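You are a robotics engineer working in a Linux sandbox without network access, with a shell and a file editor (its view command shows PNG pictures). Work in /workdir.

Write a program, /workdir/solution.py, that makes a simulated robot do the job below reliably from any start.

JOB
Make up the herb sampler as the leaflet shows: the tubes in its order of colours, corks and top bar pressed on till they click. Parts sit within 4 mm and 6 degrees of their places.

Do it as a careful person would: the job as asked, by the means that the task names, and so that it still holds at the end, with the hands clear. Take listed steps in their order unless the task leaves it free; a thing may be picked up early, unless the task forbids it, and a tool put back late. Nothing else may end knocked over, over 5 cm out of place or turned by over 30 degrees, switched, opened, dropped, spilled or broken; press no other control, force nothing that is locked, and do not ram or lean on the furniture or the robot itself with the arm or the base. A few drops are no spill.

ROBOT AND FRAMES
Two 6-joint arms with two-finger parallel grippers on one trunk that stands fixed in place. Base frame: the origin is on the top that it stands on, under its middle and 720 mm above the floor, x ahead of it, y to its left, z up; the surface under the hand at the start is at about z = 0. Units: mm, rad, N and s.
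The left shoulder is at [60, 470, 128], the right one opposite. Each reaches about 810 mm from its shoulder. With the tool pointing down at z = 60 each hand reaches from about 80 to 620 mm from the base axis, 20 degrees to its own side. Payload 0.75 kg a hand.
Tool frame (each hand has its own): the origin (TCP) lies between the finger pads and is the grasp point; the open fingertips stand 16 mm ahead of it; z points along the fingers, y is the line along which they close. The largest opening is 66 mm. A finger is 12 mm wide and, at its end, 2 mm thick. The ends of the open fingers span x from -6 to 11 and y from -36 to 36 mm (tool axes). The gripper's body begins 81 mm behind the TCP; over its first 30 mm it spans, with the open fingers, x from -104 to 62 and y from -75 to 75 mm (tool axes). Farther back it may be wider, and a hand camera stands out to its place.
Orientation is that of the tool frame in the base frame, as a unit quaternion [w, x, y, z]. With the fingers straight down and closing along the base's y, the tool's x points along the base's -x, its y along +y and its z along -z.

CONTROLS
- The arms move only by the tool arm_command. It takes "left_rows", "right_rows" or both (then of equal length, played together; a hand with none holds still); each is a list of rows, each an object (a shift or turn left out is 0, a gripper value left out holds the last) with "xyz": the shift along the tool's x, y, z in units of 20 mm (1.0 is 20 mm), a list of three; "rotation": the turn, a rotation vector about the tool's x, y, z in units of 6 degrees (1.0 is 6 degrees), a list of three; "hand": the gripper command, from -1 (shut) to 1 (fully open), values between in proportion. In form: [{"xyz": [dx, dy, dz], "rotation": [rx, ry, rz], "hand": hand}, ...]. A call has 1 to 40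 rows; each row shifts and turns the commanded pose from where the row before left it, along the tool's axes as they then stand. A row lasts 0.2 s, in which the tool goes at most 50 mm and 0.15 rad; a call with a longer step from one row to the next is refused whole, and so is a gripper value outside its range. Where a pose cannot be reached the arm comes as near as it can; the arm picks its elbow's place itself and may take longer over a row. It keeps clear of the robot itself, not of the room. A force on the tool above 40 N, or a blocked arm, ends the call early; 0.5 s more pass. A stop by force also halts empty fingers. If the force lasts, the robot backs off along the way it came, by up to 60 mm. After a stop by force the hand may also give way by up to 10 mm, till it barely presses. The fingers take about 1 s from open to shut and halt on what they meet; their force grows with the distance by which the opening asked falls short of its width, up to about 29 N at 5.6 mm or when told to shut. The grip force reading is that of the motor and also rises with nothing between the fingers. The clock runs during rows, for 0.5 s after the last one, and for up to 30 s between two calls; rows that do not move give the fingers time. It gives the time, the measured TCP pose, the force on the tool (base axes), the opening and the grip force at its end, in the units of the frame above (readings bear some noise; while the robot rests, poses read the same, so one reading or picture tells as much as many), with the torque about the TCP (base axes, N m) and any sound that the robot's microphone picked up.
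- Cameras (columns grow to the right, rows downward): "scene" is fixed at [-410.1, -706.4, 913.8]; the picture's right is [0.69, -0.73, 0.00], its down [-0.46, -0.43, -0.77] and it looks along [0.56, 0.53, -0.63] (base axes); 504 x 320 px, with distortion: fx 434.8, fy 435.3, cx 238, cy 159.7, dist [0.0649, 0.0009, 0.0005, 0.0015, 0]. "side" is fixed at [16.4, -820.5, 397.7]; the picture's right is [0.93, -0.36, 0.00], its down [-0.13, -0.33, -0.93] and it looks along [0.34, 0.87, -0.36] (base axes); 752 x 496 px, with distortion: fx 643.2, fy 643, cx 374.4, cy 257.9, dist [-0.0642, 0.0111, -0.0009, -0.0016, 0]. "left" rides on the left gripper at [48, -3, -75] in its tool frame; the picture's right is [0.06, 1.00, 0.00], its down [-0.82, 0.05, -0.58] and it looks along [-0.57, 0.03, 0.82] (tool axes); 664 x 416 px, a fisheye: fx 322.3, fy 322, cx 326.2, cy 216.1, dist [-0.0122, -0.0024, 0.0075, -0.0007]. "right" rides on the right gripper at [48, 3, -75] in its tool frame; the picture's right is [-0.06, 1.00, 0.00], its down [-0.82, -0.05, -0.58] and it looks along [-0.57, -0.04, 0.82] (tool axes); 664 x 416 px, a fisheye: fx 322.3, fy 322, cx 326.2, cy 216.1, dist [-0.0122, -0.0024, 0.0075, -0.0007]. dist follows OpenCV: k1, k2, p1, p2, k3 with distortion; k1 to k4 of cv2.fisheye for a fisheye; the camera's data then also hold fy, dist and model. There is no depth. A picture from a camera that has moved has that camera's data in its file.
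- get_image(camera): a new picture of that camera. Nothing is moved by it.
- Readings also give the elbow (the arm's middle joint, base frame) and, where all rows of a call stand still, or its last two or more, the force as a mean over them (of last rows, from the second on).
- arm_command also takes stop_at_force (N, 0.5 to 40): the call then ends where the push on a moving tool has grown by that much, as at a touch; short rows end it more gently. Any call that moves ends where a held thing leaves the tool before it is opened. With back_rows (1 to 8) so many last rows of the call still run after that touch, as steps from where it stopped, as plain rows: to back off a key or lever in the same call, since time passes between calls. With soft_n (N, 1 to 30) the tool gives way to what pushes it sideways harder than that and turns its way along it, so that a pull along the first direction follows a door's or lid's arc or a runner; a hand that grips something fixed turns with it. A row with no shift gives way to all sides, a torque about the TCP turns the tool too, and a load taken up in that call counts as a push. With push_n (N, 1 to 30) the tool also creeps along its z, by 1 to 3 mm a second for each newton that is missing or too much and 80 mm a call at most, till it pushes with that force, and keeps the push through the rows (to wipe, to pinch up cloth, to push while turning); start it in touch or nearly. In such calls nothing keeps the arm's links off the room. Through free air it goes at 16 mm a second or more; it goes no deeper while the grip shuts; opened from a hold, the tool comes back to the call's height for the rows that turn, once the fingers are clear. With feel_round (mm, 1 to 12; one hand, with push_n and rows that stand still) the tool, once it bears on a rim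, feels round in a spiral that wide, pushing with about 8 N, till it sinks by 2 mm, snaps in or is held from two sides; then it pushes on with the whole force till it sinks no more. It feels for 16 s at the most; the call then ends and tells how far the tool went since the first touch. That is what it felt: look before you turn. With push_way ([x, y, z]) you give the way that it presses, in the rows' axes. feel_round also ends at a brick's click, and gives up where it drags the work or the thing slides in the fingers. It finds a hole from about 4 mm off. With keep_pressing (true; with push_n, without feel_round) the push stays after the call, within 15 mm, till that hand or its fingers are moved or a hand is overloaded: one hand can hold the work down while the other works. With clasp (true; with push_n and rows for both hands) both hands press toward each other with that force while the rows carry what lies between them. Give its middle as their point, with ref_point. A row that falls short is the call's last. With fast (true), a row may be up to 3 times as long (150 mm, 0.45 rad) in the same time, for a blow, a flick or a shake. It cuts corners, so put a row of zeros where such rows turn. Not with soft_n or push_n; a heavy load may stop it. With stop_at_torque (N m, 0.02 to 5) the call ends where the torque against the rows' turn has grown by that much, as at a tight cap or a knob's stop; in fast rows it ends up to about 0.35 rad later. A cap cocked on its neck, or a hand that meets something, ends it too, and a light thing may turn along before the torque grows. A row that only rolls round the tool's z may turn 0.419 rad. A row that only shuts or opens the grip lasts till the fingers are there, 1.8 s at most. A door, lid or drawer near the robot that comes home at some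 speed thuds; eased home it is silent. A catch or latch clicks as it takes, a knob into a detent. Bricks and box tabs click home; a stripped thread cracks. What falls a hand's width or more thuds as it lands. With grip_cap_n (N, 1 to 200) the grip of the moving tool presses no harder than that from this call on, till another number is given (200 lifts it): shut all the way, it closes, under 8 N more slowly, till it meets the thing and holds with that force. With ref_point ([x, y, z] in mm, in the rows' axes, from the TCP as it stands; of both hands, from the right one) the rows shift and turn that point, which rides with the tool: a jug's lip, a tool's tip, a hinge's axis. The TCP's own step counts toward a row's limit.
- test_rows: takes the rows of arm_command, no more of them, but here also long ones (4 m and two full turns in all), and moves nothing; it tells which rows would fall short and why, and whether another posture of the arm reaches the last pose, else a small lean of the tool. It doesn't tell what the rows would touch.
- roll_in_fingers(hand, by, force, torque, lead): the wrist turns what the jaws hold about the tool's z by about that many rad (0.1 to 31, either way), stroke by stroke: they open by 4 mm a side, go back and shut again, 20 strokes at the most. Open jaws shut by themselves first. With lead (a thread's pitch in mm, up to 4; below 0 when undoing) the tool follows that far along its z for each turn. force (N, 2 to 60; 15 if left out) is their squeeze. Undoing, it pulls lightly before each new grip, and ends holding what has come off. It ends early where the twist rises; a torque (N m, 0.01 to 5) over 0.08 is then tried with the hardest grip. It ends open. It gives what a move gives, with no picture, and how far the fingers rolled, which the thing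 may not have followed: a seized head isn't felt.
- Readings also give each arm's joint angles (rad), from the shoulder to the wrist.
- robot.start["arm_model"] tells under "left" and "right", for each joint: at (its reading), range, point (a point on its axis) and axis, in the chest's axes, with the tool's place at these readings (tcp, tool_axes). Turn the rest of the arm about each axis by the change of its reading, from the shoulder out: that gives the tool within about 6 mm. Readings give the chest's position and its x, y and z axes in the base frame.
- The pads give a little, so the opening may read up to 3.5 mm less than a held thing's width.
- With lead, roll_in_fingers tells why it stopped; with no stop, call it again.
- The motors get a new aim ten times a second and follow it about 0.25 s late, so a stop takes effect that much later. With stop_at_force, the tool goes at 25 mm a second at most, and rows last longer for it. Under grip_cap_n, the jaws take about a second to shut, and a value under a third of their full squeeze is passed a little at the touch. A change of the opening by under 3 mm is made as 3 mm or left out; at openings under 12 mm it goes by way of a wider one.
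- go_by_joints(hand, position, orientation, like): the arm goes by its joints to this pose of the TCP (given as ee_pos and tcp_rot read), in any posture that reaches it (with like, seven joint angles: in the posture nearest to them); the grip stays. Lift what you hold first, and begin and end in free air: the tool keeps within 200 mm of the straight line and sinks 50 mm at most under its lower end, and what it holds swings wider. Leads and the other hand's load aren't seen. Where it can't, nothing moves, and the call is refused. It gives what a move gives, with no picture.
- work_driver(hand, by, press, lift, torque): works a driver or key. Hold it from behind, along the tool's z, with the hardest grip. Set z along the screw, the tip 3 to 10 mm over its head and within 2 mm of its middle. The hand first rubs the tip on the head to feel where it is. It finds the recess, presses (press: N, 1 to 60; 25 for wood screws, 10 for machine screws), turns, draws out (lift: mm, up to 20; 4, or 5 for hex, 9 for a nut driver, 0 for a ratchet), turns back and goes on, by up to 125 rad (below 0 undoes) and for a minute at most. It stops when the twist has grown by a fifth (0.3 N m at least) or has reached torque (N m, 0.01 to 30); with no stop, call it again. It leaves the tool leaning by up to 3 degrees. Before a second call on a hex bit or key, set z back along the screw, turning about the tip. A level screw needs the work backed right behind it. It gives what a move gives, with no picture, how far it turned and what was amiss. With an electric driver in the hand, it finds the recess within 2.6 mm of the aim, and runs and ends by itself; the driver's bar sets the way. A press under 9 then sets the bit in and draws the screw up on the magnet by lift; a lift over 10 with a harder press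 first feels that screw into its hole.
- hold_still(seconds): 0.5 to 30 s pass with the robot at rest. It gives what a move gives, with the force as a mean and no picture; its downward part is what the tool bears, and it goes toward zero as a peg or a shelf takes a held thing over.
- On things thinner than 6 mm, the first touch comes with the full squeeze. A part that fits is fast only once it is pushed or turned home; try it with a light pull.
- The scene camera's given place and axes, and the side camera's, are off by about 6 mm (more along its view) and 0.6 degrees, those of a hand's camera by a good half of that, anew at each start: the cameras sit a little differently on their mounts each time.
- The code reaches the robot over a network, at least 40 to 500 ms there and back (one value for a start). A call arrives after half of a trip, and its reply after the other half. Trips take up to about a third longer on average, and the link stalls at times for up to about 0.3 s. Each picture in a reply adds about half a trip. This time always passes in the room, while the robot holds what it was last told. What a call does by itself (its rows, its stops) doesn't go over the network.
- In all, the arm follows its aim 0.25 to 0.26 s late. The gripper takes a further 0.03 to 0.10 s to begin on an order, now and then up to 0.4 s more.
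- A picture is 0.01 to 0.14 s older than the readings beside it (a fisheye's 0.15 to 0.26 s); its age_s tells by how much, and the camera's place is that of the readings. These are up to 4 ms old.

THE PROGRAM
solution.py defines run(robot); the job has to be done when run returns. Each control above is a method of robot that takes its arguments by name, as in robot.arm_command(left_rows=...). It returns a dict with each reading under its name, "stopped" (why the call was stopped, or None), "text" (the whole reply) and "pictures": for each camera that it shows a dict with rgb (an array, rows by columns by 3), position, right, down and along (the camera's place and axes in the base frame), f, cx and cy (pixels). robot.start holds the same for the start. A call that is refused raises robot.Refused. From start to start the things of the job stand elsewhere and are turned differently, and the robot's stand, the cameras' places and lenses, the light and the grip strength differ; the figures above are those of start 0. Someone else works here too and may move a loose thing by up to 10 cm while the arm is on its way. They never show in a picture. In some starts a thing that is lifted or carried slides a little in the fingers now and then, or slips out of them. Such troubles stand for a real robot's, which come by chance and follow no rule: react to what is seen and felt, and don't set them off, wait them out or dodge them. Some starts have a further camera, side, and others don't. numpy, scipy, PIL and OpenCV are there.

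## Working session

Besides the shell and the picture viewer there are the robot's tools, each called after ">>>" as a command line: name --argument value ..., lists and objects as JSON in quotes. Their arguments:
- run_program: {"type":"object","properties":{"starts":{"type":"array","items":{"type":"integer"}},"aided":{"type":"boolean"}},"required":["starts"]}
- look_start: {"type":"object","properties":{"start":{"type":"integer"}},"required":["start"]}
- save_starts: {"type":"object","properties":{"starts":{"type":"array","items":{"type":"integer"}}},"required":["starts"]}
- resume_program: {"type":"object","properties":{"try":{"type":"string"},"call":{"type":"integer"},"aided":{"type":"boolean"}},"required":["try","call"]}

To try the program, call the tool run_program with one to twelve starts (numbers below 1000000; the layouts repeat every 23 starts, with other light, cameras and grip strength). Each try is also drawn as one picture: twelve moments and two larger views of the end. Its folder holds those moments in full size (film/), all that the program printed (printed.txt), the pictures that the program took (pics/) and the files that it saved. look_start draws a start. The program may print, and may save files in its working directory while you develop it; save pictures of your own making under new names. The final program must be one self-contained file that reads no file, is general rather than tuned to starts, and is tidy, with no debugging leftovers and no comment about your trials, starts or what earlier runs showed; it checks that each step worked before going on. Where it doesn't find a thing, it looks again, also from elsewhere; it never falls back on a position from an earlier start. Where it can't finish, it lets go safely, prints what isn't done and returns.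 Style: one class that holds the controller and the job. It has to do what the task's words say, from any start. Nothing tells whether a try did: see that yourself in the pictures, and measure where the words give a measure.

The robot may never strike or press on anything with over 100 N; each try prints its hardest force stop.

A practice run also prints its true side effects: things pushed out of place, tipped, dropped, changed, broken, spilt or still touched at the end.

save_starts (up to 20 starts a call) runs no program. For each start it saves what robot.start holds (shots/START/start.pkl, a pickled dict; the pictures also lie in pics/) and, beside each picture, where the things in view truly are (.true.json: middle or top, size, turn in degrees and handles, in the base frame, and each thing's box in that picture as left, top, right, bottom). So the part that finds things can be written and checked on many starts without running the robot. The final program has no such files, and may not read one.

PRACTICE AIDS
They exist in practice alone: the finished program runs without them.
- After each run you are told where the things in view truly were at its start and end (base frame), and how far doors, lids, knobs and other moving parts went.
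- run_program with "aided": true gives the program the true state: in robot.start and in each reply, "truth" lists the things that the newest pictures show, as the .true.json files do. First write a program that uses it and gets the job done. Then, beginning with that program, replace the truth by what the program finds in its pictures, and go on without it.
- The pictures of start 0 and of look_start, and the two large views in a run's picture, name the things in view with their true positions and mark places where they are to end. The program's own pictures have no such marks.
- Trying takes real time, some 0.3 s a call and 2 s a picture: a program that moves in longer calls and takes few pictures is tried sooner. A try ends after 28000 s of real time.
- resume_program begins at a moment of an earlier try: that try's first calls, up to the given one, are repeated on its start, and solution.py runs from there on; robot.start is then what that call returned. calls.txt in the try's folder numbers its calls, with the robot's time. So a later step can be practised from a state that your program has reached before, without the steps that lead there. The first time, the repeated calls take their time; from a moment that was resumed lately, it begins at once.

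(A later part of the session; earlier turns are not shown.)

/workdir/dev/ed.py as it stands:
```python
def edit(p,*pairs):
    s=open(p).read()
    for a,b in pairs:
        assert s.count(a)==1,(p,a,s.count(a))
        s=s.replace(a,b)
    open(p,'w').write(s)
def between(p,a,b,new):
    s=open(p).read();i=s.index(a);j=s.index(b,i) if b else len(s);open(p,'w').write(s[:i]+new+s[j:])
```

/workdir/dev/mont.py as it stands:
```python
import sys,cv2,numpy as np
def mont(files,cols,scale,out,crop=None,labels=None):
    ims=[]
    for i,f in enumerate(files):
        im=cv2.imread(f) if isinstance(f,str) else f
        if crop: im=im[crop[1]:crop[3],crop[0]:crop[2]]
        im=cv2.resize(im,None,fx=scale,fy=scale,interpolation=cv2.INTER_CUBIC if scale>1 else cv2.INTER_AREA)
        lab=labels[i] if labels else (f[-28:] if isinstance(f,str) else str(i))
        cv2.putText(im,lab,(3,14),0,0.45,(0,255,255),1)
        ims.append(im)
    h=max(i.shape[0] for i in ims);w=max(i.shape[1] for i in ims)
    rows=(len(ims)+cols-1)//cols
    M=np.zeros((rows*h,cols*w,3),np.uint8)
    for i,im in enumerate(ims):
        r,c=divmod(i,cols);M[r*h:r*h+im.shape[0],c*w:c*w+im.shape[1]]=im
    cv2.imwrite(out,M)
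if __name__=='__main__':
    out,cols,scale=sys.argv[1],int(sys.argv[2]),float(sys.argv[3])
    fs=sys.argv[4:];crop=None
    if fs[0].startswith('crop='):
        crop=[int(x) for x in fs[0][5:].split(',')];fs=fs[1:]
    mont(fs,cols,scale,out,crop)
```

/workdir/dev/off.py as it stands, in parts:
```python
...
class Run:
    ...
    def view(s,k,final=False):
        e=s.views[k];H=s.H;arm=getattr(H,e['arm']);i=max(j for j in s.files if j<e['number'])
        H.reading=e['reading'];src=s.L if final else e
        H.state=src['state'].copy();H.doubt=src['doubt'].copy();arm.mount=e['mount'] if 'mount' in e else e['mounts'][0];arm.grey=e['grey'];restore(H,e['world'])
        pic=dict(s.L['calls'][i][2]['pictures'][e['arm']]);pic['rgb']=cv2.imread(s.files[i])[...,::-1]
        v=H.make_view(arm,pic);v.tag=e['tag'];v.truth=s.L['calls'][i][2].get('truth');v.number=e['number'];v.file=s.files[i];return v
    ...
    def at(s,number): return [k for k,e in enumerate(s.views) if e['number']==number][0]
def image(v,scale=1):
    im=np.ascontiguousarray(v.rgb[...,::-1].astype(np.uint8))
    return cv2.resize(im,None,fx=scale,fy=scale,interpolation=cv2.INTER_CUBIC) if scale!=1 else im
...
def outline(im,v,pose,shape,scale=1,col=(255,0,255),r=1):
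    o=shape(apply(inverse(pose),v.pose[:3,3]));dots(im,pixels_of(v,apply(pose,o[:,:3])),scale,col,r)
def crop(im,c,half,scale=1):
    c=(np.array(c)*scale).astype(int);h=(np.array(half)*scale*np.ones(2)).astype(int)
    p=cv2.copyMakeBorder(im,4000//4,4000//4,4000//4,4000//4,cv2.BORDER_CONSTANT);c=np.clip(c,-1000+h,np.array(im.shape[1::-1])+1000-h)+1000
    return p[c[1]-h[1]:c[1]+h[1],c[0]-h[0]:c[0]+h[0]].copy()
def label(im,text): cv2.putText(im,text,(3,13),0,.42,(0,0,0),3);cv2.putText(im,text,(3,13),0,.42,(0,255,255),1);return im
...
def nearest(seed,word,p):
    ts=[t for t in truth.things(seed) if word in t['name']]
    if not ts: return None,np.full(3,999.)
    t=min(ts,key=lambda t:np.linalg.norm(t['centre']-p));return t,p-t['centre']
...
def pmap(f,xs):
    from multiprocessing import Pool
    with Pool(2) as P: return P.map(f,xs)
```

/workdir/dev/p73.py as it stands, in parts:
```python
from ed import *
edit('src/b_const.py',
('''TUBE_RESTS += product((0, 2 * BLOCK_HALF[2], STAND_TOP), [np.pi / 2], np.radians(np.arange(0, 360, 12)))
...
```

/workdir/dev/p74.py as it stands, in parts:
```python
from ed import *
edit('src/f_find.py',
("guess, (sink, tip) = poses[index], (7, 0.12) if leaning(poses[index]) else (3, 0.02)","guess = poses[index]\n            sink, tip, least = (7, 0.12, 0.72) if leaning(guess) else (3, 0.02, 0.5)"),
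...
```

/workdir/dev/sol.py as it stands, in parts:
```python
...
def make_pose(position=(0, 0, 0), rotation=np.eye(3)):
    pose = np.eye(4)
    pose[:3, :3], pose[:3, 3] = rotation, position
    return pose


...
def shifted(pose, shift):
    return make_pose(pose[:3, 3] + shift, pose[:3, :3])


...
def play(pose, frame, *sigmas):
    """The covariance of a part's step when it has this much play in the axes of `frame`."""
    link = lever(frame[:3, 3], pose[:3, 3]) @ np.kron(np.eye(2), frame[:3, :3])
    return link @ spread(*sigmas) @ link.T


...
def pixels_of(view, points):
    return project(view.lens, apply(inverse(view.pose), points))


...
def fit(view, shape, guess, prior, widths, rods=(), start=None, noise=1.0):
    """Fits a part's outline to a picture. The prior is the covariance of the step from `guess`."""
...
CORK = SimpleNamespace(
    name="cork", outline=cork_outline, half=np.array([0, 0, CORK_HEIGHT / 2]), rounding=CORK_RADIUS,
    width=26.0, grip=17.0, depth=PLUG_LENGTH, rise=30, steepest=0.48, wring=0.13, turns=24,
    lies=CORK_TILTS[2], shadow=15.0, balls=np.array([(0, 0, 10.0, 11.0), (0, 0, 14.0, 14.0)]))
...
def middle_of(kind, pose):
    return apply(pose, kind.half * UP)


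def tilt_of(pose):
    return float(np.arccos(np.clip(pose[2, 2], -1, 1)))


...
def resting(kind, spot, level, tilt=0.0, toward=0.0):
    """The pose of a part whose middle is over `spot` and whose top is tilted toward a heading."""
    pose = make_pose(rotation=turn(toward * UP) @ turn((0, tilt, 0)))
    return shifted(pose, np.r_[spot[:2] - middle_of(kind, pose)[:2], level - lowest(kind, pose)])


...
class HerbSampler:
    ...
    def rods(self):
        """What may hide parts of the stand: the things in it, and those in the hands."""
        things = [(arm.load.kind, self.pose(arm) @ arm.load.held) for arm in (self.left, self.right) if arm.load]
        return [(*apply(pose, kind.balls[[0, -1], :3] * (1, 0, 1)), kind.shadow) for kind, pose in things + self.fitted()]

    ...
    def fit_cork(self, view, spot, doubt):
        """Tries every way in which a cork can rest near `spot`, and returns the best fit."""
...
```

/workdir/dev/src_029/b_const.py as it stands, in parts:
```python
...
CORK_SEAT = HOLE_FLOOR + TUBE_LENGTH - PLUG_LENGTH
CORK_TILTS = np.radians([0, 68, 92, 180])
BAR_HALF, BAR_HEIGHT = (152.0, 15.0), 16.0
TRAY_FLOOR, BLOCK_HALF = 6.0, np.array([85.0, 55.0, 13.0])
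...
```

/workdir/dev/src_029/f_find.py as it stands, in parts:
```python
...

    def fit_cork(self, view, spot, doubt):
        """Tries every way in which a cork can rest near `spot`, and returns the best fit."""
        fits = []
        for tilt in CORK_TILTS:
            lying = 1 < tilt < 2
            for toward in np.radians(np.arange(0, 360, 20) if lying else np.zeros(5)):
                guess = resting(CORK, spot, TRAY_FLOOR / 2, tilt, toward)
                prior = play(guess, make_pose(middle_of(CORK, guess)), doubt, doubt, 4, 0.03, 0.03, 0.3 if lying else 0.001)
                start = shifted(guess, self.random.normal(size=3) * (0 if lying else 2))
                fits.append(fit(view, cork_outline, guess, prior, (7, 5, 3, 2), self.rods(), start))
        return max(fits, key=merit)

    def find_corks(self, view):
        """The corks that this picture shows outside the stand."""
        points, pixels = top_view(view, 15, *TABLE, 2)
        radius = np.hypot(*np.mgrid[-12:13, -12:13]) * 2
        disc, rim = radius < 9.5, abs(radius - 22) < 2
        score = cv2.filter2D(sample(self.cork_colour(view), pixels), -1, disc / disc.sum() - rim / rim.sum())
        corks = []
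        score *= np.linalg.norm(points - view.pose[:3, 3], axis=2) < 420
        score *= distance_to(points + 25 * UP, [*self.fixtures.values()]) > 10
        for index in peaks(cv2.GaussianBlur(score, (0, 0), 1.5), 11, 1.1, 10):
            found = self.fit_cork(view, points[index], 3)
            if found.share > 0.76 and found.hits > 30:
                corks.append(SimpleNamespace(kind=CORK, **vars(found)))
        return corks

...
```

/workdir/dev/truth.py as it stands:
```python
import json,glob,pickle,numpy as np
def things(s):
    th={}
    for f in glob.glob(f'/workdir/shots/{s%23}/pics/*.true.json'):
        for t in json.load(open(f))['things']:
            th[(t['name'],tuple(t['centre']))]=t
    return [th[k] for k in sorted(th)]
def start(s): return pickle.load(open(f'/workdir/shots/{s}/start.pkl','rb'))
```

>>> run_program --starts '[86,87,88,89,90,91,92,93,94,95,96,97]'

```text
start 86: the program ran to its end; ended at 1725 s after 843 calls; force stops 0; side effects: none; picture: runs/029_start86/film.png
truly, at the start (base frame, mm): teak tube stand middle [352.0, 26.0, 73.0], turned -102.0 degrees; moringa tube middle [354.0, 403.0, 61.0], turned -63.0 degrees; roselle tube middle [300.0, 376.0, 61.0], turned -63.0 degrees; lemongrass tube middle [406.0, 300.0, 61.0], turned -63.0 degrees; blue pea tube middle [327.0, 324.0, 61.0], turned -63.0 degrees; turmeric tube middle [353.0, 273.0, 61.0], turned -63.0 degrees; basil tube middle [380.0, 352.0, 61.0], turned -63.0 degrees; cork middle [308.0, -194.0, 18.0], turned 90.0 degrees; cork middle [320.0, -256.0, 18.0], turned 141.0 degrees; cork middle [298.0, -356.0, 13.0], turned 2.0 degrees; cork middle [377.0, -145.0, 13.0], turned -18.0 degrees; cork middle [413.0, -225.0, 14.0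], turned -78.0 degrees; cork middle [368.0, -306.0, 18.0], turned 90.0 degrees; top bar middle [463.0, -135.0, 8.0], turned -87.0 degrees; filling block middle [353.0, 338.0, 13.0], turned -63.0 degrees; small parts board middle [338.0, -250.0, 3.0], turned -90.0 degrees
truly, at the end (base frame, mm): teak tube stand middle [352.0, 26.0, 73.0], turned -102.0 degrees; moringa tube middle [373.0, 128.0, 65.0], turned -168.0 degrees; roselle tube middle [365.0, 88.0, 65.0], turned -142.0 degrees; lemongrass tube middle [356.0, 47.0, 65.0], turned -141.0 degrees; blue pea tube middle [347.0, 5.0, 65.0], turned -141.0 degrees; turmeric tube middle [339.0, -36.0, 65.0], turned -71.0 degrees; basil tube middle [331.0, -77.0, 65.0], turned -148.0 degrees; cork middle [331.0, -77.0, 121.0], turned 151.0 degrees; cork middle [347.0, 5.0, 121.0], turned 164.0 degrees; cork middle [373.0, 128.0, 121.0], turned -44.0 degrees; cork middle [339.0, -36.0, 121.0], turned -175.0 degrees; cork middle [356.0, 47.0, 121.0], turned -87.0 degrees; cork middle [365.0, 88.0, 121.0], turned -167.0 degrees; top bar middle [352.0, 26.0, 142.0], turned -102.0 degrees; filling block middle [353.0, 338.0, 13.0], turned -63.0 degrees; tea towel middle [347.0, -479.0, 15.0], its own corners [[223.0, -441.0, 1.0], [210.0, -563.0, 1.0], [485.0, -576.0, 1.0], [500.0, -434.0, 1.0]], 44% lying open

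start 87: the program ran to its end; ended at 2604 s after 1361 calls; force stops 0; side effects: none; picture: runs/029_start87/film.png
truly, at the start (base frame, mm): teak tube stand middle [283.0, 67.0, 73.0], turned -104.0 degrees; moringa tube middle [378.0, 392.0, 61.0], turned -94.0 degrees; roselle tube middle [318.0, 396.0, 61.0], turned -94.0 degrees; lemongrass tube middle [370.0, 276.0, 61.0], turned -94.0 degrees; blue pea tube middle [314.0, 338.0, 61.0], turned -94.0 degrees; turmeric tube middle [310.0, 280.0, 61.0], turned -94.0 degrees; basil tube middle [374.0, 334.0, 61.0], turned -94.0 degrees; cork middle [294.0, -207.0, 18.0], turned 23.0 degrees; cork middle [310.0, -255.0, 18.0], turned 87.0 degrees; cork middle [255.0, -318.0, 13.0], turned -89.0 degrees; cork middle [372.0, -202.0, 18.0], turned 87.0 degrees; cork middle [386.0, -244.0, 18.0], turned 5.0 degrees; cork middle [410.0, -353.0, 13.0], turned -131.0 degrees; top bar middle [443.0, 14.0, 8.0], turned -88.0 degrees; filling block middle [344.0, 336.0, 13.0], turned -94.0 degrees; small parts board middle [340.0, -256.0, 3.0], turned -93.0 degrees
truly, at the end (base frame, mm): teak tube stand middle [283.0, 67.0, 73.0], turned -104.0 degrees; moringa tube middle [308.0, 169.0, 65.0], turned 179.0 degrees; roselle tube middle [298.0, 128.0, 65.0], turned -168.0 degrees; lemongrass tube middle [288.0, 87.0, 65.0], turned -121.0 degrees; blue pea tube middle [278.0, 47.0, 65.0], turned -131.0 degrees; turmeric tube middle [268.0, 6.0, 65.0], turned -98.0 degrees; basil tube middle [258.0, -35.0, 65.0], turned -152.0 degrees; cork middle [278.0, 47.0, 121.0], turned 20.0 degrees; cork middle [288.0, 87.0, 121.0], turned -24.0 degrees; cork middle [270.0, -317.0, 14.0], turned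 -44.0 degrees; cork middle [258.0, -35.0, 121.0], turned 127.0 degrees; cork middle [268.0, 6.0, 121.0], turned 7.0 degrees; cork middle [298.0, 128.0, 121.0], turned 132.0 degrees; top bar middle [443.0, 14.0, 8.0], turned -88.0 degrees; filling block middle [343.0, 336.0, 13.0], turned -94.0 degrees; tea towel middle [347.0, -479.0, 15.0], its own corners [[223.0, -441.0, 1.0], [210.0, -563.0, 1.0], [485.0, -576.0, 1.0], [500.0, -434.0, 1.0]], 44% lying open
Stopped, because the cork is not where it was. Not done: cork 1, top bar.

start 88: the program ran to its end; ended at 1372 s after 735 calls; force stops 0; side effects: none; picture: runs/029_start88/film.png
truly, at the start (base frame, mm): teak tube stand middle [327.0, 44.0, 73.0], turned -94.0 degrees; moringa tube middle [368.0, 373.0, 61.0], turned -90.0 degrees; roselle tube middle [308.0, 373.0, 61.0], turned -90.0 degrees; lemongrass tube middle [368.0, 257.0, 61.0], turned -90.0 degrees; blue pea tube middle [308.0, 315.0, 61.0], turned -90.0 degrees; turmeric tube middle [308.0, 257.0, 61.0], turned -90.0 degrees; basil tube middle [368.0, 315.0, 61.0], turned -90.0 degrees; cork middle [287.0, -147.0, 12.0], turned 85.0 degrees; cork middle [303.0, -265.0, 18.0], turned 99.0 degrees; cork middle [269.0, -345.0, 13.0], turned -70.0 degrees; cork middle [366.0, -195.0, 18.0], turned -34.0 degrees; cork middle [362.0, -255.0, 18.0], turned 99.0 degrees; cork middle [424.0, -341.0, 13.0], turned 54.0 degrees; top bar middle [443.0, 130.0, 8.0], turned -87.0 degrees; small parts board middle [332.0, -260.0, 3.0], turned -81.0 degrees; filling block middle [338.0, 315.0, 13.0], turned -90.0 degrees
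truly, at the end (base frame, mm): teak tube stand middle [327.0, 44.0, 73.0], turned -94.0 degrees; moringa tube middle [334.0, 149.0, 65.0], turned -169.0 degrees; roselle tube middle [331.0, 107.0, 65.0], turned 178.0 degrees; lemongrass tube middle [328.0, 65.0, 65.0], turned -103.0 degrees; blue pea tube middle [326.0, 23.0, 65.0], turned -166.0 degrees; turmeric tube middle [323.0, -19.0, 65.0], turned -99.0 degrees; basil tube middle [320.0, -61.0, 65.0], turned -128.0 degrees; cork middle [328.0, 65.0, 121.0], turned 171.0 degrees; cork middle [320.0, -61.0, 121.0], turned 139.0 degrees; cork middle [334.0, 149.0, 121.0], turned 46.0 degrees; cork middle [326.0, 23.0, 121.0], turned -21.0 degrees; cork middle [323.0, -19.0, 121.0], turned 149.0 degrees; cork middle [331.0, 107.0, 121.0], turned 123.0 degrees; top bar middle [327.0, 44.0, 142.0], turned -94.0 degrees; filling block middle [336.0, 316.0, 13.0], turned -90.0 degrees; tea towel middle [347.0, -479.0, 15.0], its own corners [[223.0, -441.0, 1.0], [210.0, -563.0, 1.0], [485.0, -576.0, 1.0], [500.0, -434.0, 1.0]], 44% lying open

start 89: the program ran to its end; ended at 1578 s after 767 calls; force stops 0; side effects: none; picture: runs/029_start89/film.png
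truly, at the start (base frame, mm): teak tube stand middle [354.0, 17.0, 73.0], turned -92.0 degrees; moringa tube middle [379.0, 409.0, 61.0], turned -80.0 degrees; roselle tube middle [320.0, 399.0, 61.0], turned -80.0 degrees; lemongrass tube middle [399.0, 295.0, 61.0], turned -80.0 degrees; blue pea tube middle [330.0, 342.0, 61.0], turned -80.0 degrees; turmeric tube middle [340.0, 284.0, 61.0], turned -80.0 degrees; basil tube middle [389.0, 352.0, 61.0], turned -80.0 degrees; cork middle [287.0, -191.0, 18.0], turned 41.0 degrees; cork middle [404.0, -313.0, 12.0], turned 161.0 degrees; cork middle [301.0, -346.0, 13.0], turned -2.0 degrees; cork middle [337.0, -195.0, 18.0], turned -79.0 degrees; cork middle [420.0, -198.0, 13.0], turned 82.0 degrees; cork middle [353.0, -294.0, 18.0], turned 4.0 degrees; top bar middle [435.0, 29.0, 8.0], turned -89.0 degrees; filling block middle [360.0, 347.0, 13.0], turned -80.0 degrees; small parts board middle [338.0, -250.0, 3.0], turned -90.0 degrees
truly, at the end (base frame, mm): teak tube stand middle [354.0, 17.0, 73.0], turned -92.0 degrees; moringa tube middle [358.0, 121.0, 65.0], turned -147.0 degrees; roselle tube middle [356.0, 80.0, 65.0], turned -142.0 degrees; lemongrass tube middle [355.0, 38.0, 65.0], turned -83.0 degrees; blue pea tube middle [353.0, -4.0, 65.0], turned -114.0 degrees; turmeric tube middle [352.0, -47.0, 65.0], turned -78.0 degrees; basil tube middle [350.0, -88.0, 65.0], turned -157.0 degrees; cork middle [353.0, -4.0, 121.0], turned 95.0 degrees; cork middle [356.0, 80.0, 121.0], turned -98.0 degrees; cork middle [358.0, 121.0, 121.0], turned -1.0 degrees; cork middle [355.0, 38.0, 121.0], turned 119.0 degrees; cork middle [350.0, -88.0, 121.0], turned -142.0 degrees; cork middle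 [352.0, -47.0, 121.0], turned 1.0 degrees; top bar middle [354.0, 17.0, 142.0], turned -92.0 degrees; filling block middle [358.0, 347.0, 13.0], turned -79.0 degrees; tea towel middle [347.0, -479.0, 15.0], its own corners [[223.0, -441.0, 1.0], [210.0, -563.0, 1.0], [485.0, -576.0, 1.0], [499.0, -434.0, 1.0]], 44% lying open

start 90: the program ran to its end; ended at 1383 s after 708 calls; force stops 0; side effects: none; picture: runs/029_start90/film.png
truly, at the start (base frame, mm): teak tube stand middle [334.0, 23.0, 73.0], turned -88.0 degrees; moringa tube middle [405.0, 388.0, 61.0], turned -101.0 degrees; roselle tube middle [346.0, 399.0, 61.0], turned -101.0 degrees; lemongrass tube middle [383.0, 274.0, 61.0], turned -101.0 degrees; blue pea tube middle [335.0, 342.0, 61.0], turned -101.0 degrees; turmeric tube middle [324.0, 285.0, 61.0], turned -101.0 degrees; basil tube middle [394.0, 331.0, 61.0], turned -101.0 degrees; cork middle [281.0, -201.0, 18.0], turned 46.0 degrees; cork middle [404.0, -254.0, 12.0], turned 11.0 degrees; cork middle [305.0, -322.0, 18.0], turned 97.0 degrees; cork middle [361.0, -206.0, 18.0], turned 97.0 degrees; cork middle [361.0, -299.0, 18.0], turned 31.0 degrees; cork middle [375.0, -355.0, 13.0], turned 29.0 degrees; top bar middle [438.0, 32.0, 8.0], turned -88.0 degrees; small parts board middle [338.0, -265.0, 3.0], turned -83.0 degrees; sampler leaflet middle [583.0, 83.0, 133.0], turned -92.0 degrees
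truly, at the end (base frame, mm): teak tube stand middle [334.0, 23.0, 73.0], turned -88.0 degrees; moringa tube middle [330.0, 128.0, 65.0], turned -173.0 degrees; roselle tube middle [332.0, 86.0, 65.0], turned -129.0 degrees; lemongrass tube middle [334.0, 43.0, 65.0], turned -94.0 degrees; blue pea tube middle [335.0, 2.0, 65.0], turned -169.0 degrees; turmeric tube middle [337.0, -40.0, 65.0], turned -78.0 degrees; basil tube middle [339.0, -82.0, 65.0], turned 179.0 degrees; cork middle [335.0, 2.0, 121.0], turned 67.0 degrees; cork middle [334.0, 43.0, 121.0], turned -72.0 degrees; cork middle [330.0, 128.0, 121.0], turned -78.0 degrees; cork middle [337.0, -40.0, 121.0], turned 106.0 degrees; cork middle [339.0, -82.0, 121.0], turned 64.0 degrees; cork middle [332.0, 86.0, 121.0], turned -171.0 degrees; top bar middle [334.0, 23.0, 142.0], turned -88.0 degrees; filling block middle [362.0, 337.0, 13.0], turned -100.0 degrees; tea towel middle [347.0, -479.0, 15.0], its own corners [[223.0, -441.0, 1.0], [210.0, -563.0, 1.0], [485.0, -576.0, 1.0], [500.0, -434.0, 1.0]], 44% lying open

start 91: the program ran to its end; ended at 1522 s after 735 calls; force stops 0; side effects: none; picture: runs/029_start91/film.png
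truly, at the start (base frame, mm): teak tube stand middle [335.0, -33.0, 73.0], turned -93.0 degrees; moringa tube middle [386.0, 327.0, 61.0], turned -105.0 degrees; roselle tube middle [328.0, 343.0, 61.0], turned -105.0 degrees; lemongrass tube middle [356.0, 215.0, 61.0], turned -105.0 degrees; blue pea tube middle [313.0, 287.0, 61.0], turned -105.0 degrees; turmeric tube middle [298.0, 231.0, 61.0], turned -105.0 degrees; basil tube middle [371.0, 271.0, 61.0], turned -105.0 degrees; cork middle [264.0, -238.0, 13.0], turned 90.0 degrees; cork middle [308.0, -300.0, 18.0], turned 90.0 degrees; cork middle [308.0, -356.0, 18.0], turned 90.0 degrees; cork middle [410.0, -218.0, 13.0], turned -63.0 degrees; cork middle [368.0, -300.0, 18.0], turned 90.0 degrees; cork middle [403.0, -384.0, 12.0], turned -89.0 degrees; top bar middle [422.0, -5.0, 8.0], turned -88.0 degrees; small parts board middle [338.0, -300.0, 3.0], turned -90.0 degrees; filling block middle [342.0, 279.0, 13.0], turned -105.0 degrees
truly, at the end (base frame, mm): teak tube stand middle [265.0, 6.0, 73.0], turned -91.0 degrees; moringa tube middle [268.0, 111.0, 65.0], turned -140.0 degrees; roselle tube middle [267.0, 69.0, 65.0], turned -155.0 degrees; lemongrass tube middle [265.0, 27.0, 65.0], turned -179.0 degrees; blue pea tube middle [264.0, -15.0, 65.0], turned -118.0 degrees; turmeric tube middle [263.0, -57.0, 65.0], turned -124.0 degrees; basil tube middle [262.0, -99.0, 65.0], turned -172.0 degrees; cork middle [265.0, 27.0, 121.0], turned 163.0 degrees; cork middle [267.0, 69.0, 121.0], turned 117.0 degrees; cork middle [263.0, -57.0, 121.0], turned 103.0 degrees; cork middle [262.0, -99.0, 121.0], turned -30.0 degrees; cork middle [264.0, -15.0, 121.0], turned 164.0 degrees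; cork middle [268.0, 111.0, 121.0], turned 161.0 degrees; top bar middle [265.0, 6.0, 142.0], turned -91.0 degrees; filling block middle [341.0, 280.0, 13.0], turned -105.0 degrees; small parts board middle [338.0, -300.0, 3.0], turned -90.0 degrees

start 92: the program ran to its end; ended at 1244 s after 671 calls; force stops 0; side effects: none; picture: runs/029_start92/film.png
truly, at the start (base frame, mm): teak tube stand middle [313.0, -10.0, 73.0], turned 88.0 degrees; moringa tube middle [370.0, 336.0, 61.0], turned -84.0 degrees; roselle tube middle [310.0, 330.0, 61.0], turned -84.0 degrees; lemongrass tube middle [381.0, 220.0, 61.0], turned -84.0 degrees; blue pea tube middle [316.0, 272.0, 61.0], turned -84.0 degrees; turmeric tube middle [322.0, 214.0, 61.0], turned -84.0 degrees; basil tube middle [376.0, 278.0, 61.0], turned -84.0 degrees; cork middle [290.0, -252.0, 18.0], turned 151.0 degrees; cork middle [286.0, -308.0, 18.0], turned -117.0 degrees; cork middle [337.0, -383.0, 18.0], turned 120.0 degrees; cork middle [413.0, -268.0, 13.0], turned -95.0 degrees; cork middle [367.0, -323.0, 18.0], turned 90.0 degrees; cork middle [388.0, -386.0, 18.0], turned -179.0 degrees; top bar middle [446.0, -20.0, 8.0], turned 96.0 degrees; small parts board middle [337.0, -323.0, 3.0], turned -90.0 degrees; filling block middle [346.0, 275.0, 13.0], turned -84.0 degrees
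truly, at the end (base frame, mm): teak tube stand middle [313.0, -10.0, 73.0], turned 88.0 degrees; moringa tube middle [310.0, -116.0, 65.0], turned -127.0 degrees; roselle tube middle [311.0, -74.0, 65.0], turned -129.0 degrees; lemongrass tube middle [312.0, -32.0, 65.0], turned -92.0 degrees; blue pea tube middle [313.0, 11.0, 65.0], turned -125.0 degrees; turmeric tube middle [315.0, 52.0, 65.0], turned -113.0 degrees; basil tube middle [317.0, 95.0, 65.0], turned -113.0 degrees; cork middle [312.0, -32.0, 121.0], turned 162.0 degrees; cork middle [315.0, 52.0, 121.0], turned -12.0 degrees; cork middle [317.0, 95.0, 121.0], turned -151.0 degrees; cork middle [313.0, 11.0, 121.0], turned -95.0 degrees; cork middle [311.0, -74.0, 121.0], turned 138.0 degrees; cork middle [310.0, -116.0, 121.0], turned -62.0 degrees; top bar middle [313.0, -10.0, 142.0], turned 88.0 degrees; small parts board middle [337.0, -323.0, 3.0], turned -90.0 degrees; filling block middle [345.0, 275.0, 13.0], turned -84.0 degrees

start 93: the program ran to its end; ended at 1450 s after 747 calls; force stops 0; side effects: none; picture: runs/029_start93/film.png
truly, at the start (base frame, mm): teak tube stand middle [326.0, 93.0, 73.0], turned -90.0 degrees; moringa tube middle [399.0, 430.0, 61.0], turned -86.0 degrees; roselle tube middle [340.0, 427.0, 61.0], turned -86.0 degrees; lemongrass tube middle [407.0, 315.0, 61.0], turned -86.0 degrees; blue pea tube middle [343.0, 369.0, 61.0], turned -86.0 degrees; turmeric tube middle [347.0, 311.0, 61.0], turned -86.0 degrees; basil tube middle [403.0, 372.0, 61.0], turned -86.0 degrees; cork middle [326.0, -107.0, 13.0], turned 147.0 degrees; cork middle [308.0, -200.0, 18.0], turned 90.0 degrees; cork middle [317.0, -273.0, 18.0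], turned -172.0 degrees; cork middle [360.0, -145.0, 18.0], turned 16.0 degrees; cork middle [368.0, -200.0, 18.0], turned 90.0 degrees; cork middle [368.0, -256.0, 18.0], turned 90.0 degrees; top bar middle [416.0, -37.0, 8.0], turned 92.0 degrees; small parts board middle [338.0, -200.0, 3.0], turned -90.0 degrees; sampler leaflet middle [586.0, -9.0, 133.0], turned -79.0 degrees
truly, at the end (base frame, mm): teak tube stand middle [326.0, 93.0, 73.0], turned -90.0 degrees; moringa tube middle [326.0, 198.0, 65.0], turned -138.0 degrees; roselle tube middle [326.0, 156.0, 65.0], turned -168.0 degrees; lemongrass tube middle [326.0, 113.0, 65.0], turned -122.0 degrees; blue pea tube middle [327.0, 72.0, 65.0], turned -156.0 degrees; turmeric tube middle [327.0, 30.0, 65.0], turned -137.0 degrees; basil tube middle [327.0, -12.0, 65.0], turned -130.0 degrees; cork middle [326.0, 156.0, 121.0], turned 110.0 degrees; cork middle [326.0, 198.0, 121.0], turned -172.0 degrees; cork middle [327.0, -12.0, 121.0], turned -166.0 degrees; cork middle [326.0, 113.0, 121.0], turned 167.0 degrees; cork middle [327.0, 72.0, 121.0], turned 80.0 degrees; cork middle [327.0, 30.0, 121.0], turned 102.0 degrees; top bar middle [326.0, 93.0, 142.0], turned 90.0 degrees; tea towel middle [347.0, -429.0, 15.0], its own corners [[223.0, -391.0, 1.0], [210.0, -513.0, 1.0], [485.0, -526.0, 1.0], [499.0, -384.0, 1.0]], 44% lying open; filling block middle [371.0, 371.0, 13.0], turned -86.0 degrees

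start 94: the program ran to its end; ended at 1277 s after 709 calls; force stops 0; side effects: none; picture: runs/029_start94/film.png
truly, at the start (base frame, mm): teak tube stand middle [345.0, 75.0, 73.0], turned -94.0 degrees; moringa tube middle [403.0, 427.0, 61.0], turned -107.0 degrees; roselle tube middle [346.0, 445.0, 61.0], turned -107.0 degrees; lemongrass tube middle [368.0, 316.0, 61.0], turned -107.0 degrees; blue pea tube middle [329.0, 389.0, 61.0], turned -107.0 degrees; turmeric tube middle [311.0, 334.0, 61.0], turned -107.0 degrees; basil tube middle [386.0, 371.0, 61.0], turned -107.0 degrees; cork middle [300.0, -150.0, 18.0], turned -147.0 degrees; cork middle [380.0, -259.0, 18.0], turned -51.0 degrees; cork middle [277.0, -280.0, 12.0], turned -164.0 degrees; cork middle [375.0, -144.0, 18.0], turned 90.0 degrees; cork middle [375.0, -200.0, 18.0], turned 90.0 degrees; cork middle [330.0, -308.0, 13.0], turned 6.0 degrees; top bar middle [447.0, 64.0, 8.0], turned -86.0 degrees; small parts board middle [345.0, -200.0, 3.0], turned -90.0 degrees; filling block middle [357.0, 380.0, 13.0], turned -107.0 degrees
truly, at the end (base frame, mm): teak tube stand middle [345.0, 75.0, 73.0], turned -94.0 degrees; moringa tube middle [353.0, 180.0, 65.0], turned 168.0 degrees; roselle tube middle [349.0, 138.0, 65.0], turned -148.0 degrees; lemongrass tube middle [347.0, 96.0, 65.0], turned -151.0 degrees; blue pea tube middle [343.0, 54.0, 65.0], turned -155.0 degrees; turmeric tube middle [341.0, 12.0, 65.0], turned -146.0 degrees; basil tube middle [337.0, -29.0, 65.0], turned 175.0 degrees; cork middle [341.0, 12.0, 121.0], turned -89.0 degrees; cork middle [337.0, -29.0, 121.0], turned -44.0 degrees; cork middle [349.0, 138.0, 121.0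], turned 44.0 degrees; cork middle [343.0, 54.0, 121.0], turned 118.0 degrees; cork middle [347.0, 96.0, 121.0], turned 45.0 degrees; cork middle [353.0, 180.0, 121.0], turned -119.0 degrees; top bar middle [345.0, 75.0, 142.0], turned -94.0 degrees; filling block middle [355.0, 381.0, 13.0], turned -107.0 degrees; tea towel middle [347.0, -429.0, 14.0], its own corners [[223.0, -391.0, 1.0], [210.0, -513.0, 1.0], [485.0, -526.0, 1.0], [500.0, -384.0, 1.0]], 44% lying open

start 95: the program ran to its end; ended at 1383 s after 747 calls; force stops 0; side effects: none; picture: runs/029_start95/film.png
truly, at the start (base frame, mm): teak tube stand middle [334.0, 14.0, 73.0], turned -87.0 degrees; moringa tube middle [350.0, 377.0, 61.0], turned -90.0 degrees; roselle tube middle [290.0, 377.0, 61.0], turned -90.0 degrees; lemongrass tube middle [350.0, 261.0, 61.0], turned -90.0 degrees; blue pea tube middle [290.0, 319.0, 61.0], turned -90.0 degrees; turmeric tube middle [290.0, 261.0, 61.0], turned -90.0 degrees; basil tube middle [350.0, 319.0, 61.0], turned -90.0 degrees; cork middle [294.0, -189.0, 18.0], turned 22.0 degrees; cork middle [340.0, -263.0, 18.0], turned -68.0 degrees; cork middle [313.0, -329.0, 18.0], turned -135.0 degrees; cork middle [365.0, -197.0, 18.0], turned 89.0 degrees; cork middle [408.0, -281.0, 12.0], turned 60.0 degrees; cork middle [378.0, -354.0, 13.0], turned -22.0 degrees; top bar middle [441.0, 43.0, 8.0], turned -89.0 degrees; small parts board middle [333.0, -252.0, 3.0], turned -91.0 degrees; filling block middle [320.0, 319.0, 13.0], turned -90.0 degrees
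truly, at the end (base frame, mm): teak tube stand middle [334.0, 14.0, 73.0], turned -87.0 degrees; moringa tube middle [328.0, 119.0, 65.0], turned -147.0 degrees; roselle tube middle [331.0, 78.0, 65.0], turned -142.0 degrees; lemongrass tube middle [333.0, 35.0, 65.0], turned -131.0 degrees; blue pea tube middle [335.0, -6.0, 65.0], turned -145.0 degrees; turmeric tube middle [337.0, -49.0, 65.0], turned -78.0 degrees; basil tube middle [339.0, -91.0, 65.0], turned -149.0 degrees; cork middle [335.0, -6.0, 121.0], turned 64.0 degrees; cork middle [337.0, -49.0, 121.0], turned -26.0 degrees; cork middle [339.0, -91.0, 121.0], turned -86.0 degrees; cork middle [333.0, 35.0, 121.0], turned -24.0 degrees; cork middle [331.0, 78.0, 121.0], turned -92.0 degrees; cork middle [328.0, 119.0, 121.0], turned 172.0 degrees; top bar middle [334.0, 14.0, 142.0], turned -87.0 degrees; filling block middle [319.0, 319.0, 13.0], turned -90.0 degrees; tea towel middle [347.0, -479.0, 15.0], its own corners [[223.0, -441.0, 1.0], [210.0, -563.0, 1.0], [485.0, -576.0, 1.0], [499.0, -434.0, 1.0]], 44% lying open

start 96: the program ran to its end; ended at 1473 s after 745 calls; force stops 0; side effects: none; picture: runs/029_start96/film.png
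truly, at the start (base frame, mm): teak tube stand middle [273.0, 47.0, 73.0], turned 57.0 degrees; moringa tube middle [405.0, 373.0, 61.0], turned -110.0 degrees; roselle tube middle [348.0, 394.0, 61.0], turned -110.0 degrees; lemongrass tube middle [365.0, 264.0, 61.0], turned -110.0 degrees; blue pea tube middle [329.0, 339.0, 61.0], turned -110.0 degrees; turmeric tube middle [309.0, 285.0, 61.0], turned -110.0 degrees; basil tube middle [385.0, 319.0, 61.0], turned -110.0 degrees; cork middle [335.0, -158.0, 18.0], turned 69.0 degrees; cork middle [320.0, -227.0, 18.0], turned 173.0 degrees; cork middle [291.0, -264.0, 18.0], turned 76.0 degrees; cork middle [387.0, -157.0, 18.0], turned 65.0 degrees; cork middle [417.0, -215.0, 13.0], turned 75.0 degrees; cork middle [349.0, -279.0, 18.0], turned 76.0 degrees; top bar middle [472.0, -7.0, 8.0], turned -90.0 degrees; small parts board middle [334.0, -217.0, 3.0], turned -104.0 degrees; filling block middle [357.0, 329.0, 13.0], turned -110.0 degrees
truly, at the end (base frame, mm): teak tube stand middle [273.0, 47.0, 73.0], turned 57.0 degrees; moringa tube middle [216.0, -41.0, 65.0], turned 156.0 degrees; roselle tube middle [239.0, -5.0, 65.0], turned -175.0 degrees; lemongrass tube middle [262.0, 30.0, 65.0], turned 175.0 degrees; blue pea tube middle [284.0, 65.0, 65.0], turned 140.0 degrees; turmeric tube middle [308.0, 100.0, 65.0], turned -160.0 degrees; basil tube middle [331.0, 135.0, 65.0], turned 153.0 degrees; cork middle [262.0, 30.0, 121.0], turned 120.0 degrees; cork middle [239.0, -5.0, 121.0], turned -156.0 degrees; cork middle [216.0, -41.0, 121.0], turned 103.0 degrees; cork middle [284.0, 65.0, 121.0], turned -130.0 degrees; cork middle [331.0, 135.0, 121.0], turned -165.0 degrees; cork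 middle [308.0, 100.0, 121.0], turned 122.0 degrees; top bar middle [273.0, 47.0, 142.0], turned -123.0 degrees; filling block middle [356.0, 330.0, 13.0], turned -110.0 degrees; tea towel middle [347.0, -479.0, 15.0], its own corners [[223.0, -441.0, 1.0], [210.0, -563.0, 1.0], [485.0, -576.0, 1.0], [499.0, -434.0, 1.0]], 44% lying open

start 97: the program ran to its end; ended at 1691 s after 825 calls; force stops 0; side effects: none; picture: runs/029_start97/film.png
truly, at the start (base frame, mm): teak tube stand middle [329.0, 44.0, 73.0], turned -102.0 degrees; moringa tube middle [365.0, 409.0, 61.0], turned -71.0 degrees; roselle tube middle [309.0, 390.0, 61.0], turned -71.0 degrees; lemongrass tube middle [402.0, 299.0, 61.0], turned -71.0 degrees; blue pea tube middle [327.0, 335.0, 61.0], turned -71.0 degrees; turmeric tube middle [345.0, 280.0, 61.0], turned -71.0 degrees; basil tube middle [384.0, 354.0, 61.0], turned -71.0 degrees; cork middle [326.0, -238.0, 18.0], turned -174.0 degrees; cork middle [426.0, -195.0, 14.0], turned 94.0 degrees; cork middle [372.0, -259.0, 18.0], turned 165.0 degrees; cork middle [367.0, -145.0, 13.0], turned 175.0 degrees; cork middle [293.0, -142.0, 13.0], turned 5.0 degrees; cork middle [379.0, -349.0, 13.0], turned -6.0 degrees; top bar middle [447.0, 20.0, 8.0], turned -86.0 degrees; small parts board middle [347.0, -248.0, 3.0], turned -93.0 degrees; filling block middle [355.0, 344.0, 13.0], turned -71.0 degrees
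truly, at the end (base frame, mm): teak tube stand middle [329.0, 44.0, 73.0], turned -102.0 degrees; moringa tube middle [351.0, 147.0, 65.0], turned -148.0 degrees; roselle tube middle [342.0, 106.0, 65.0], turned -141.0 degrees; lemongrass tube middle [333.0, 65.0, 65.0], turned -116.0 degrees; blue pea tube middle [324.0, 23.0, 65.0], turned -148.0 degrees; turmeric tube middle [316.0, -18.0, 65.0], turned -125.0 degrees; basil tube middle [306.0, -58.0, 65.0], turned -155.0 degrees; cork middle [342.0, 106.0, 121.0], turned 63.0 degrees; cork middle [333.0, 65.0, 121.0], turned 17.0 degrees; cork middle [324.0, 23.0, 121.0], turned -135.0 degrees; cork middle [316.0, -18.0, 121.0], turned 167.0 degrees; cork middle [306.0, -58.0, 121.0], turned 151.0 degrees; cork middle [351.0, 147.0, 121.0], turned -5.0 degrees; top bar middle [329.0, 44.0, 142.0], turned -102.0 degrees; filling block middle [355.0, 345.0, 13.0], turned -72.0 degrees; tea towel middle [347.0, -479.0, 15.0], its own corners [[223.0, -441.0, 1.0], [210.0, -563.0, 1.0], [485.0, -576.0, 1.0], [499.0, -434.0, 1.0]], 44% lying open
```

```bash
cd /workdir/dev; cat ../runs/029_*/log.txt | grep TROUBLE | sed -E 's/.* : //' | cut -c1-60 | sort | uniq -c | sort -rn | head; awk '/> put cork 1/{p=1} p' ../runs/029_start87/log.txt | grep -E "take|locate|DROP|set_down|find_corks.*cork\(" | sed -E 's/^\[([0-9]*) [0-9]*s\] +/\1 /' | cut -c1-150 | head -36
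```

```text
     72 the tube has slipped out of the fingers
     71 the cork has slipped out of the fingers
     11 the top bar has slipped out of the fingers
      8 no cork is to be had
      5 the cork is not where it was
      1 the tube is not where it was
      1 the tube has moved
      1 the right arm finds no free way to [ 172. -200.   56.]
      1 the fingers missed the cork
      1 the cork has moved
1237 find_corks v1237 -> [cork([277.5, -316.4, 13.8] t0)]
1237 > take cork([277.5, -316.4, 13.8] t0) plan(R [20, 0, 0] c4)
1240 locate v1240 cork([277.5, -316.4, 13.8] t0) -> False
1240 TROUBLE in take cork([277.5, -316.4, 13.8] t0) plan(R [20, 0, 0] c4) : the cork is not where it was
1245 find_corks v1245 -> [cork([277.8, -315.7, 12.8] t0)]
1245 > take cork([277.8, -315.7, 12.8] t0) plan(R [5, 26, 0] c6)
1248 locate v1248 cork([277.8, -315.7, 12.8] t0) -> False
1248 TROUBLE in take cork([277.8, -315.7, 12.8] t0) plan(R [5, 26, 0] c6) : the cork is not where it was
1349 find_corks v1349 -> [cork([276.3, -316.5, 15.7] t68)]
1349 > take cork([276.3, -316.5, 15.7] t68) plan(R [132, -34, 0] c20)
1352 locate v1352 cork([276.3, -316.5, 15.7] t68) -> False
1352 TROUBLE in take cork([276.3, -316.5, 15.7] t68) plan(R [132, -34, 0] c20) : the cork is not where it was
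1357 find_corks v1357 -> [cork([277.7, -316.7, 14.0] t0)]
1357 > take cork([277.7, -316.7, 14.0] t0) plan(R [65, 26, 0] c8)
1360 locate v1360 cork([277.7, -316.7, 14.0] t0) -> False
1360 TROUBLE in take cork([277.7, -316.7, 14.0] t0) plan(R [65, 26, 0] c8) : the cork is not where it was
```

```bash
cd /workdir/dev; grep -nE "(take|locate|find_corks).*\[2[5-8][0-9.]*, -3[012]" ../runs/029_start87/log.txt | sed -E 's/^[0-9]*:\[([0-9]*) [0-9]*s\] +/\1 /' | cut -c1-170 | head -12; cat > t74.py <<'E'
from off import *
R=Run('029_start87');H=R.H;ims=[]
c=np.array((272,-317,14.))
for n in (1237,1240,1245,1248,1349,1352,1357,1360):
    v=R.view(R.at(n))
    f=H.fit_cork(v,c,5);im=image(v,3);outline(im,v,f.pose,cork_outline,3)
    ims.append(label(crop(im,pixels_of(v,c),50,3),'%d t%.0f %d %.2f'%(n,np.degrees(tilt_of(f.pose)),f.hits,f.share)))
cv2.imwrite('/tmp/a.png',np.vstack([np.hstack(ims[:4]),np.hstack(ims[4:])]))
E
rm -f /tmp/a.png; python3 t74.py
```

```text
60 find_corks v60 -> [cork([412.7, -352.8, 11.2] t92) cork([312.8, -254.4, 15.0] t1) cork([297.2, -205.9, 13.1] t1) cork([376.1, -200.1, 12.3] t0) cork([388.6, -243.2, 14
397 find_corks v397 -> [cork([387.4, -191.1, 15.1] t68) cork([257.7, -317.3, 13.3] t94) cork([411.9, -352.6, 12.1] t92) cork([362.6, -299.2, 13.1] t1)]
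412 find_corks v412 -> [cork([412.3, -352.6, 11.4] t92) cork([360.1, -277.9, 15.9] t90) cork([257.4, -318.0, 15.2] t91) cork([387.4, -189.0, 14.2] t67)]
478 find_corks v478 -> [cork([257.9, -316.4, 13.5] t94) cork([413.3, -353.1, 10.3] t92) cork([370.8, -320.8, 15.1] t92)]
546 > take cork([257.9, -316.4, 13.5] t94) plan(R [6, 10, 0] c1)
549 locate v549 cork([258.1, -317.0, 13.8] t94) -> True
555 TROUBLE in take cork([257.9, -316.4, 13.5] t94) plan(R [6, 10, 0] c1) : the cork has slipped out of the fingers
1237 find_corks v1237 -> [cork([277.5, -316.4, 13.8] t0)]
1237 > take cork([277.5, -316.4, 13.8] t0) plan(R [20, 0, 0] c4)
1240 locate v1240 cork([277.5, -316.4, 13.8] t0) -> False
1240 TROUBLE in take cork([277.5, -316.4, 13.8] t0) plan(R [20, 0, 0] c4) : the cork is not where it was
1245 find_corks v1245 -> [cork([277.8, -315.7, 12.8] t0)]
```

View /tmp/a.png

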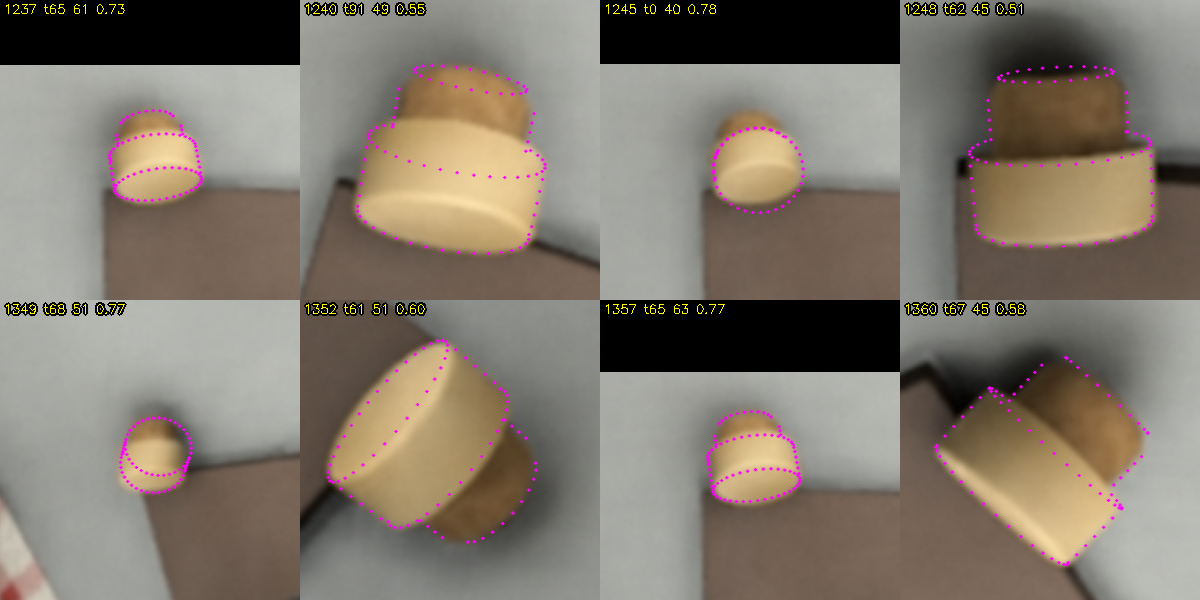

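```bash
cd /workdir/dev; cat > p75.py <<'E'
from ed import *
edit('src/b_const.py',("CORK_TILTS = np.radians([0, 68, 92, 180])\n","# How a cork rests on the level, and how with one end on the edge of the board.\nCORK_TILTS, CORK_PROPPED = np.radians([0, 68, 92, 180]), np.radians([25, 50, 110])\n"))
between('src/f_find.py','    def fit_cork','    def find_corks','''    def fit_cork(self, view, spot, doubt):
        """Tries every way in which a cork can rest near `spot`, and returns the best fit."""
        def best_of(tilts, tip):
            fits = []
            for tilt in tilts:
                lying = 0 < tilt < 3
                for toward in np.radians(np.arange(0, 360, 20) if lying else np.zeros(5)):
                    guess = resting(CORK, spot, TRAY_FLOOR / 2, tilt, toward)
                    prior = play(guess, make_pose(middle_of(CORK, guess)), doubt, doubt, 4, tip, tip, 0.3 * lying + 0.001)
                    start = shifted(guess, self.random.normal(size=3) * (0 if lying else 2))
                    fits.append(fit(view, cork_outline, guess, prior, (7, 5, 3, 2), self.rods(), start))
            return max(fits, key=merit)

        level = best_of(CORK_TILTS, 0.03)
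        propped = best_of(CORK_PROPPED, 0.1) if 0.45 < level.share < 0.82 else level
        return propped if propped.share > max(0.85, level.share + 0.1) and propped.hits > 1.1 * level.hits else level

''')
E
python3 p75.py; ./build.sh none.py; python3 t74.py; cat > t77.py <<'E'
from off import *
def one(name):
    R=Run(name);H=R.H;out=[];n=0
    first=[k for k,e in enumerate(R.views) if e['tag']=='survey_leaflet' and e['arm']=='right']
    for k in first:
        v=R.view(k)
        for c in H.find_corks(v):
            t,d=nearest(R.seed%23,'cork',middle_of(CORK,c.pose));n+=1
            tl=np.degrees(tilt_of(c.pose))
            if abs(tl-t['tilt'])>9 or np.linalg.norm(d)>15: out.append((name[-2:],v.number,int(tl),t['tilt'],d.round().tolist(),c.hits,round(c.share,2)))
    return n,out
import glob
r=pmap(one,[os.path.basename(p) for p in sorted(glob.glob('/workdir/runs/02[679]_*'))])
print(sum(x[0] for x in r))
for x in r:
    for o in x[1]: print(o)
E
time python3 t77.py
```

```text
310
('58', 51, 17, 0, [3.0, 2.0, -3.0], 63, 1.0)
('86', 51, 15, 0, [1.0, -1.0, -3.0], 63, 1.0)
('87', 60, 17, 0, [5.0, 2.0, -2.0], 63, 1.0)
real	1m9.095s
user	2m7.598s
sys	0m0.898s
```

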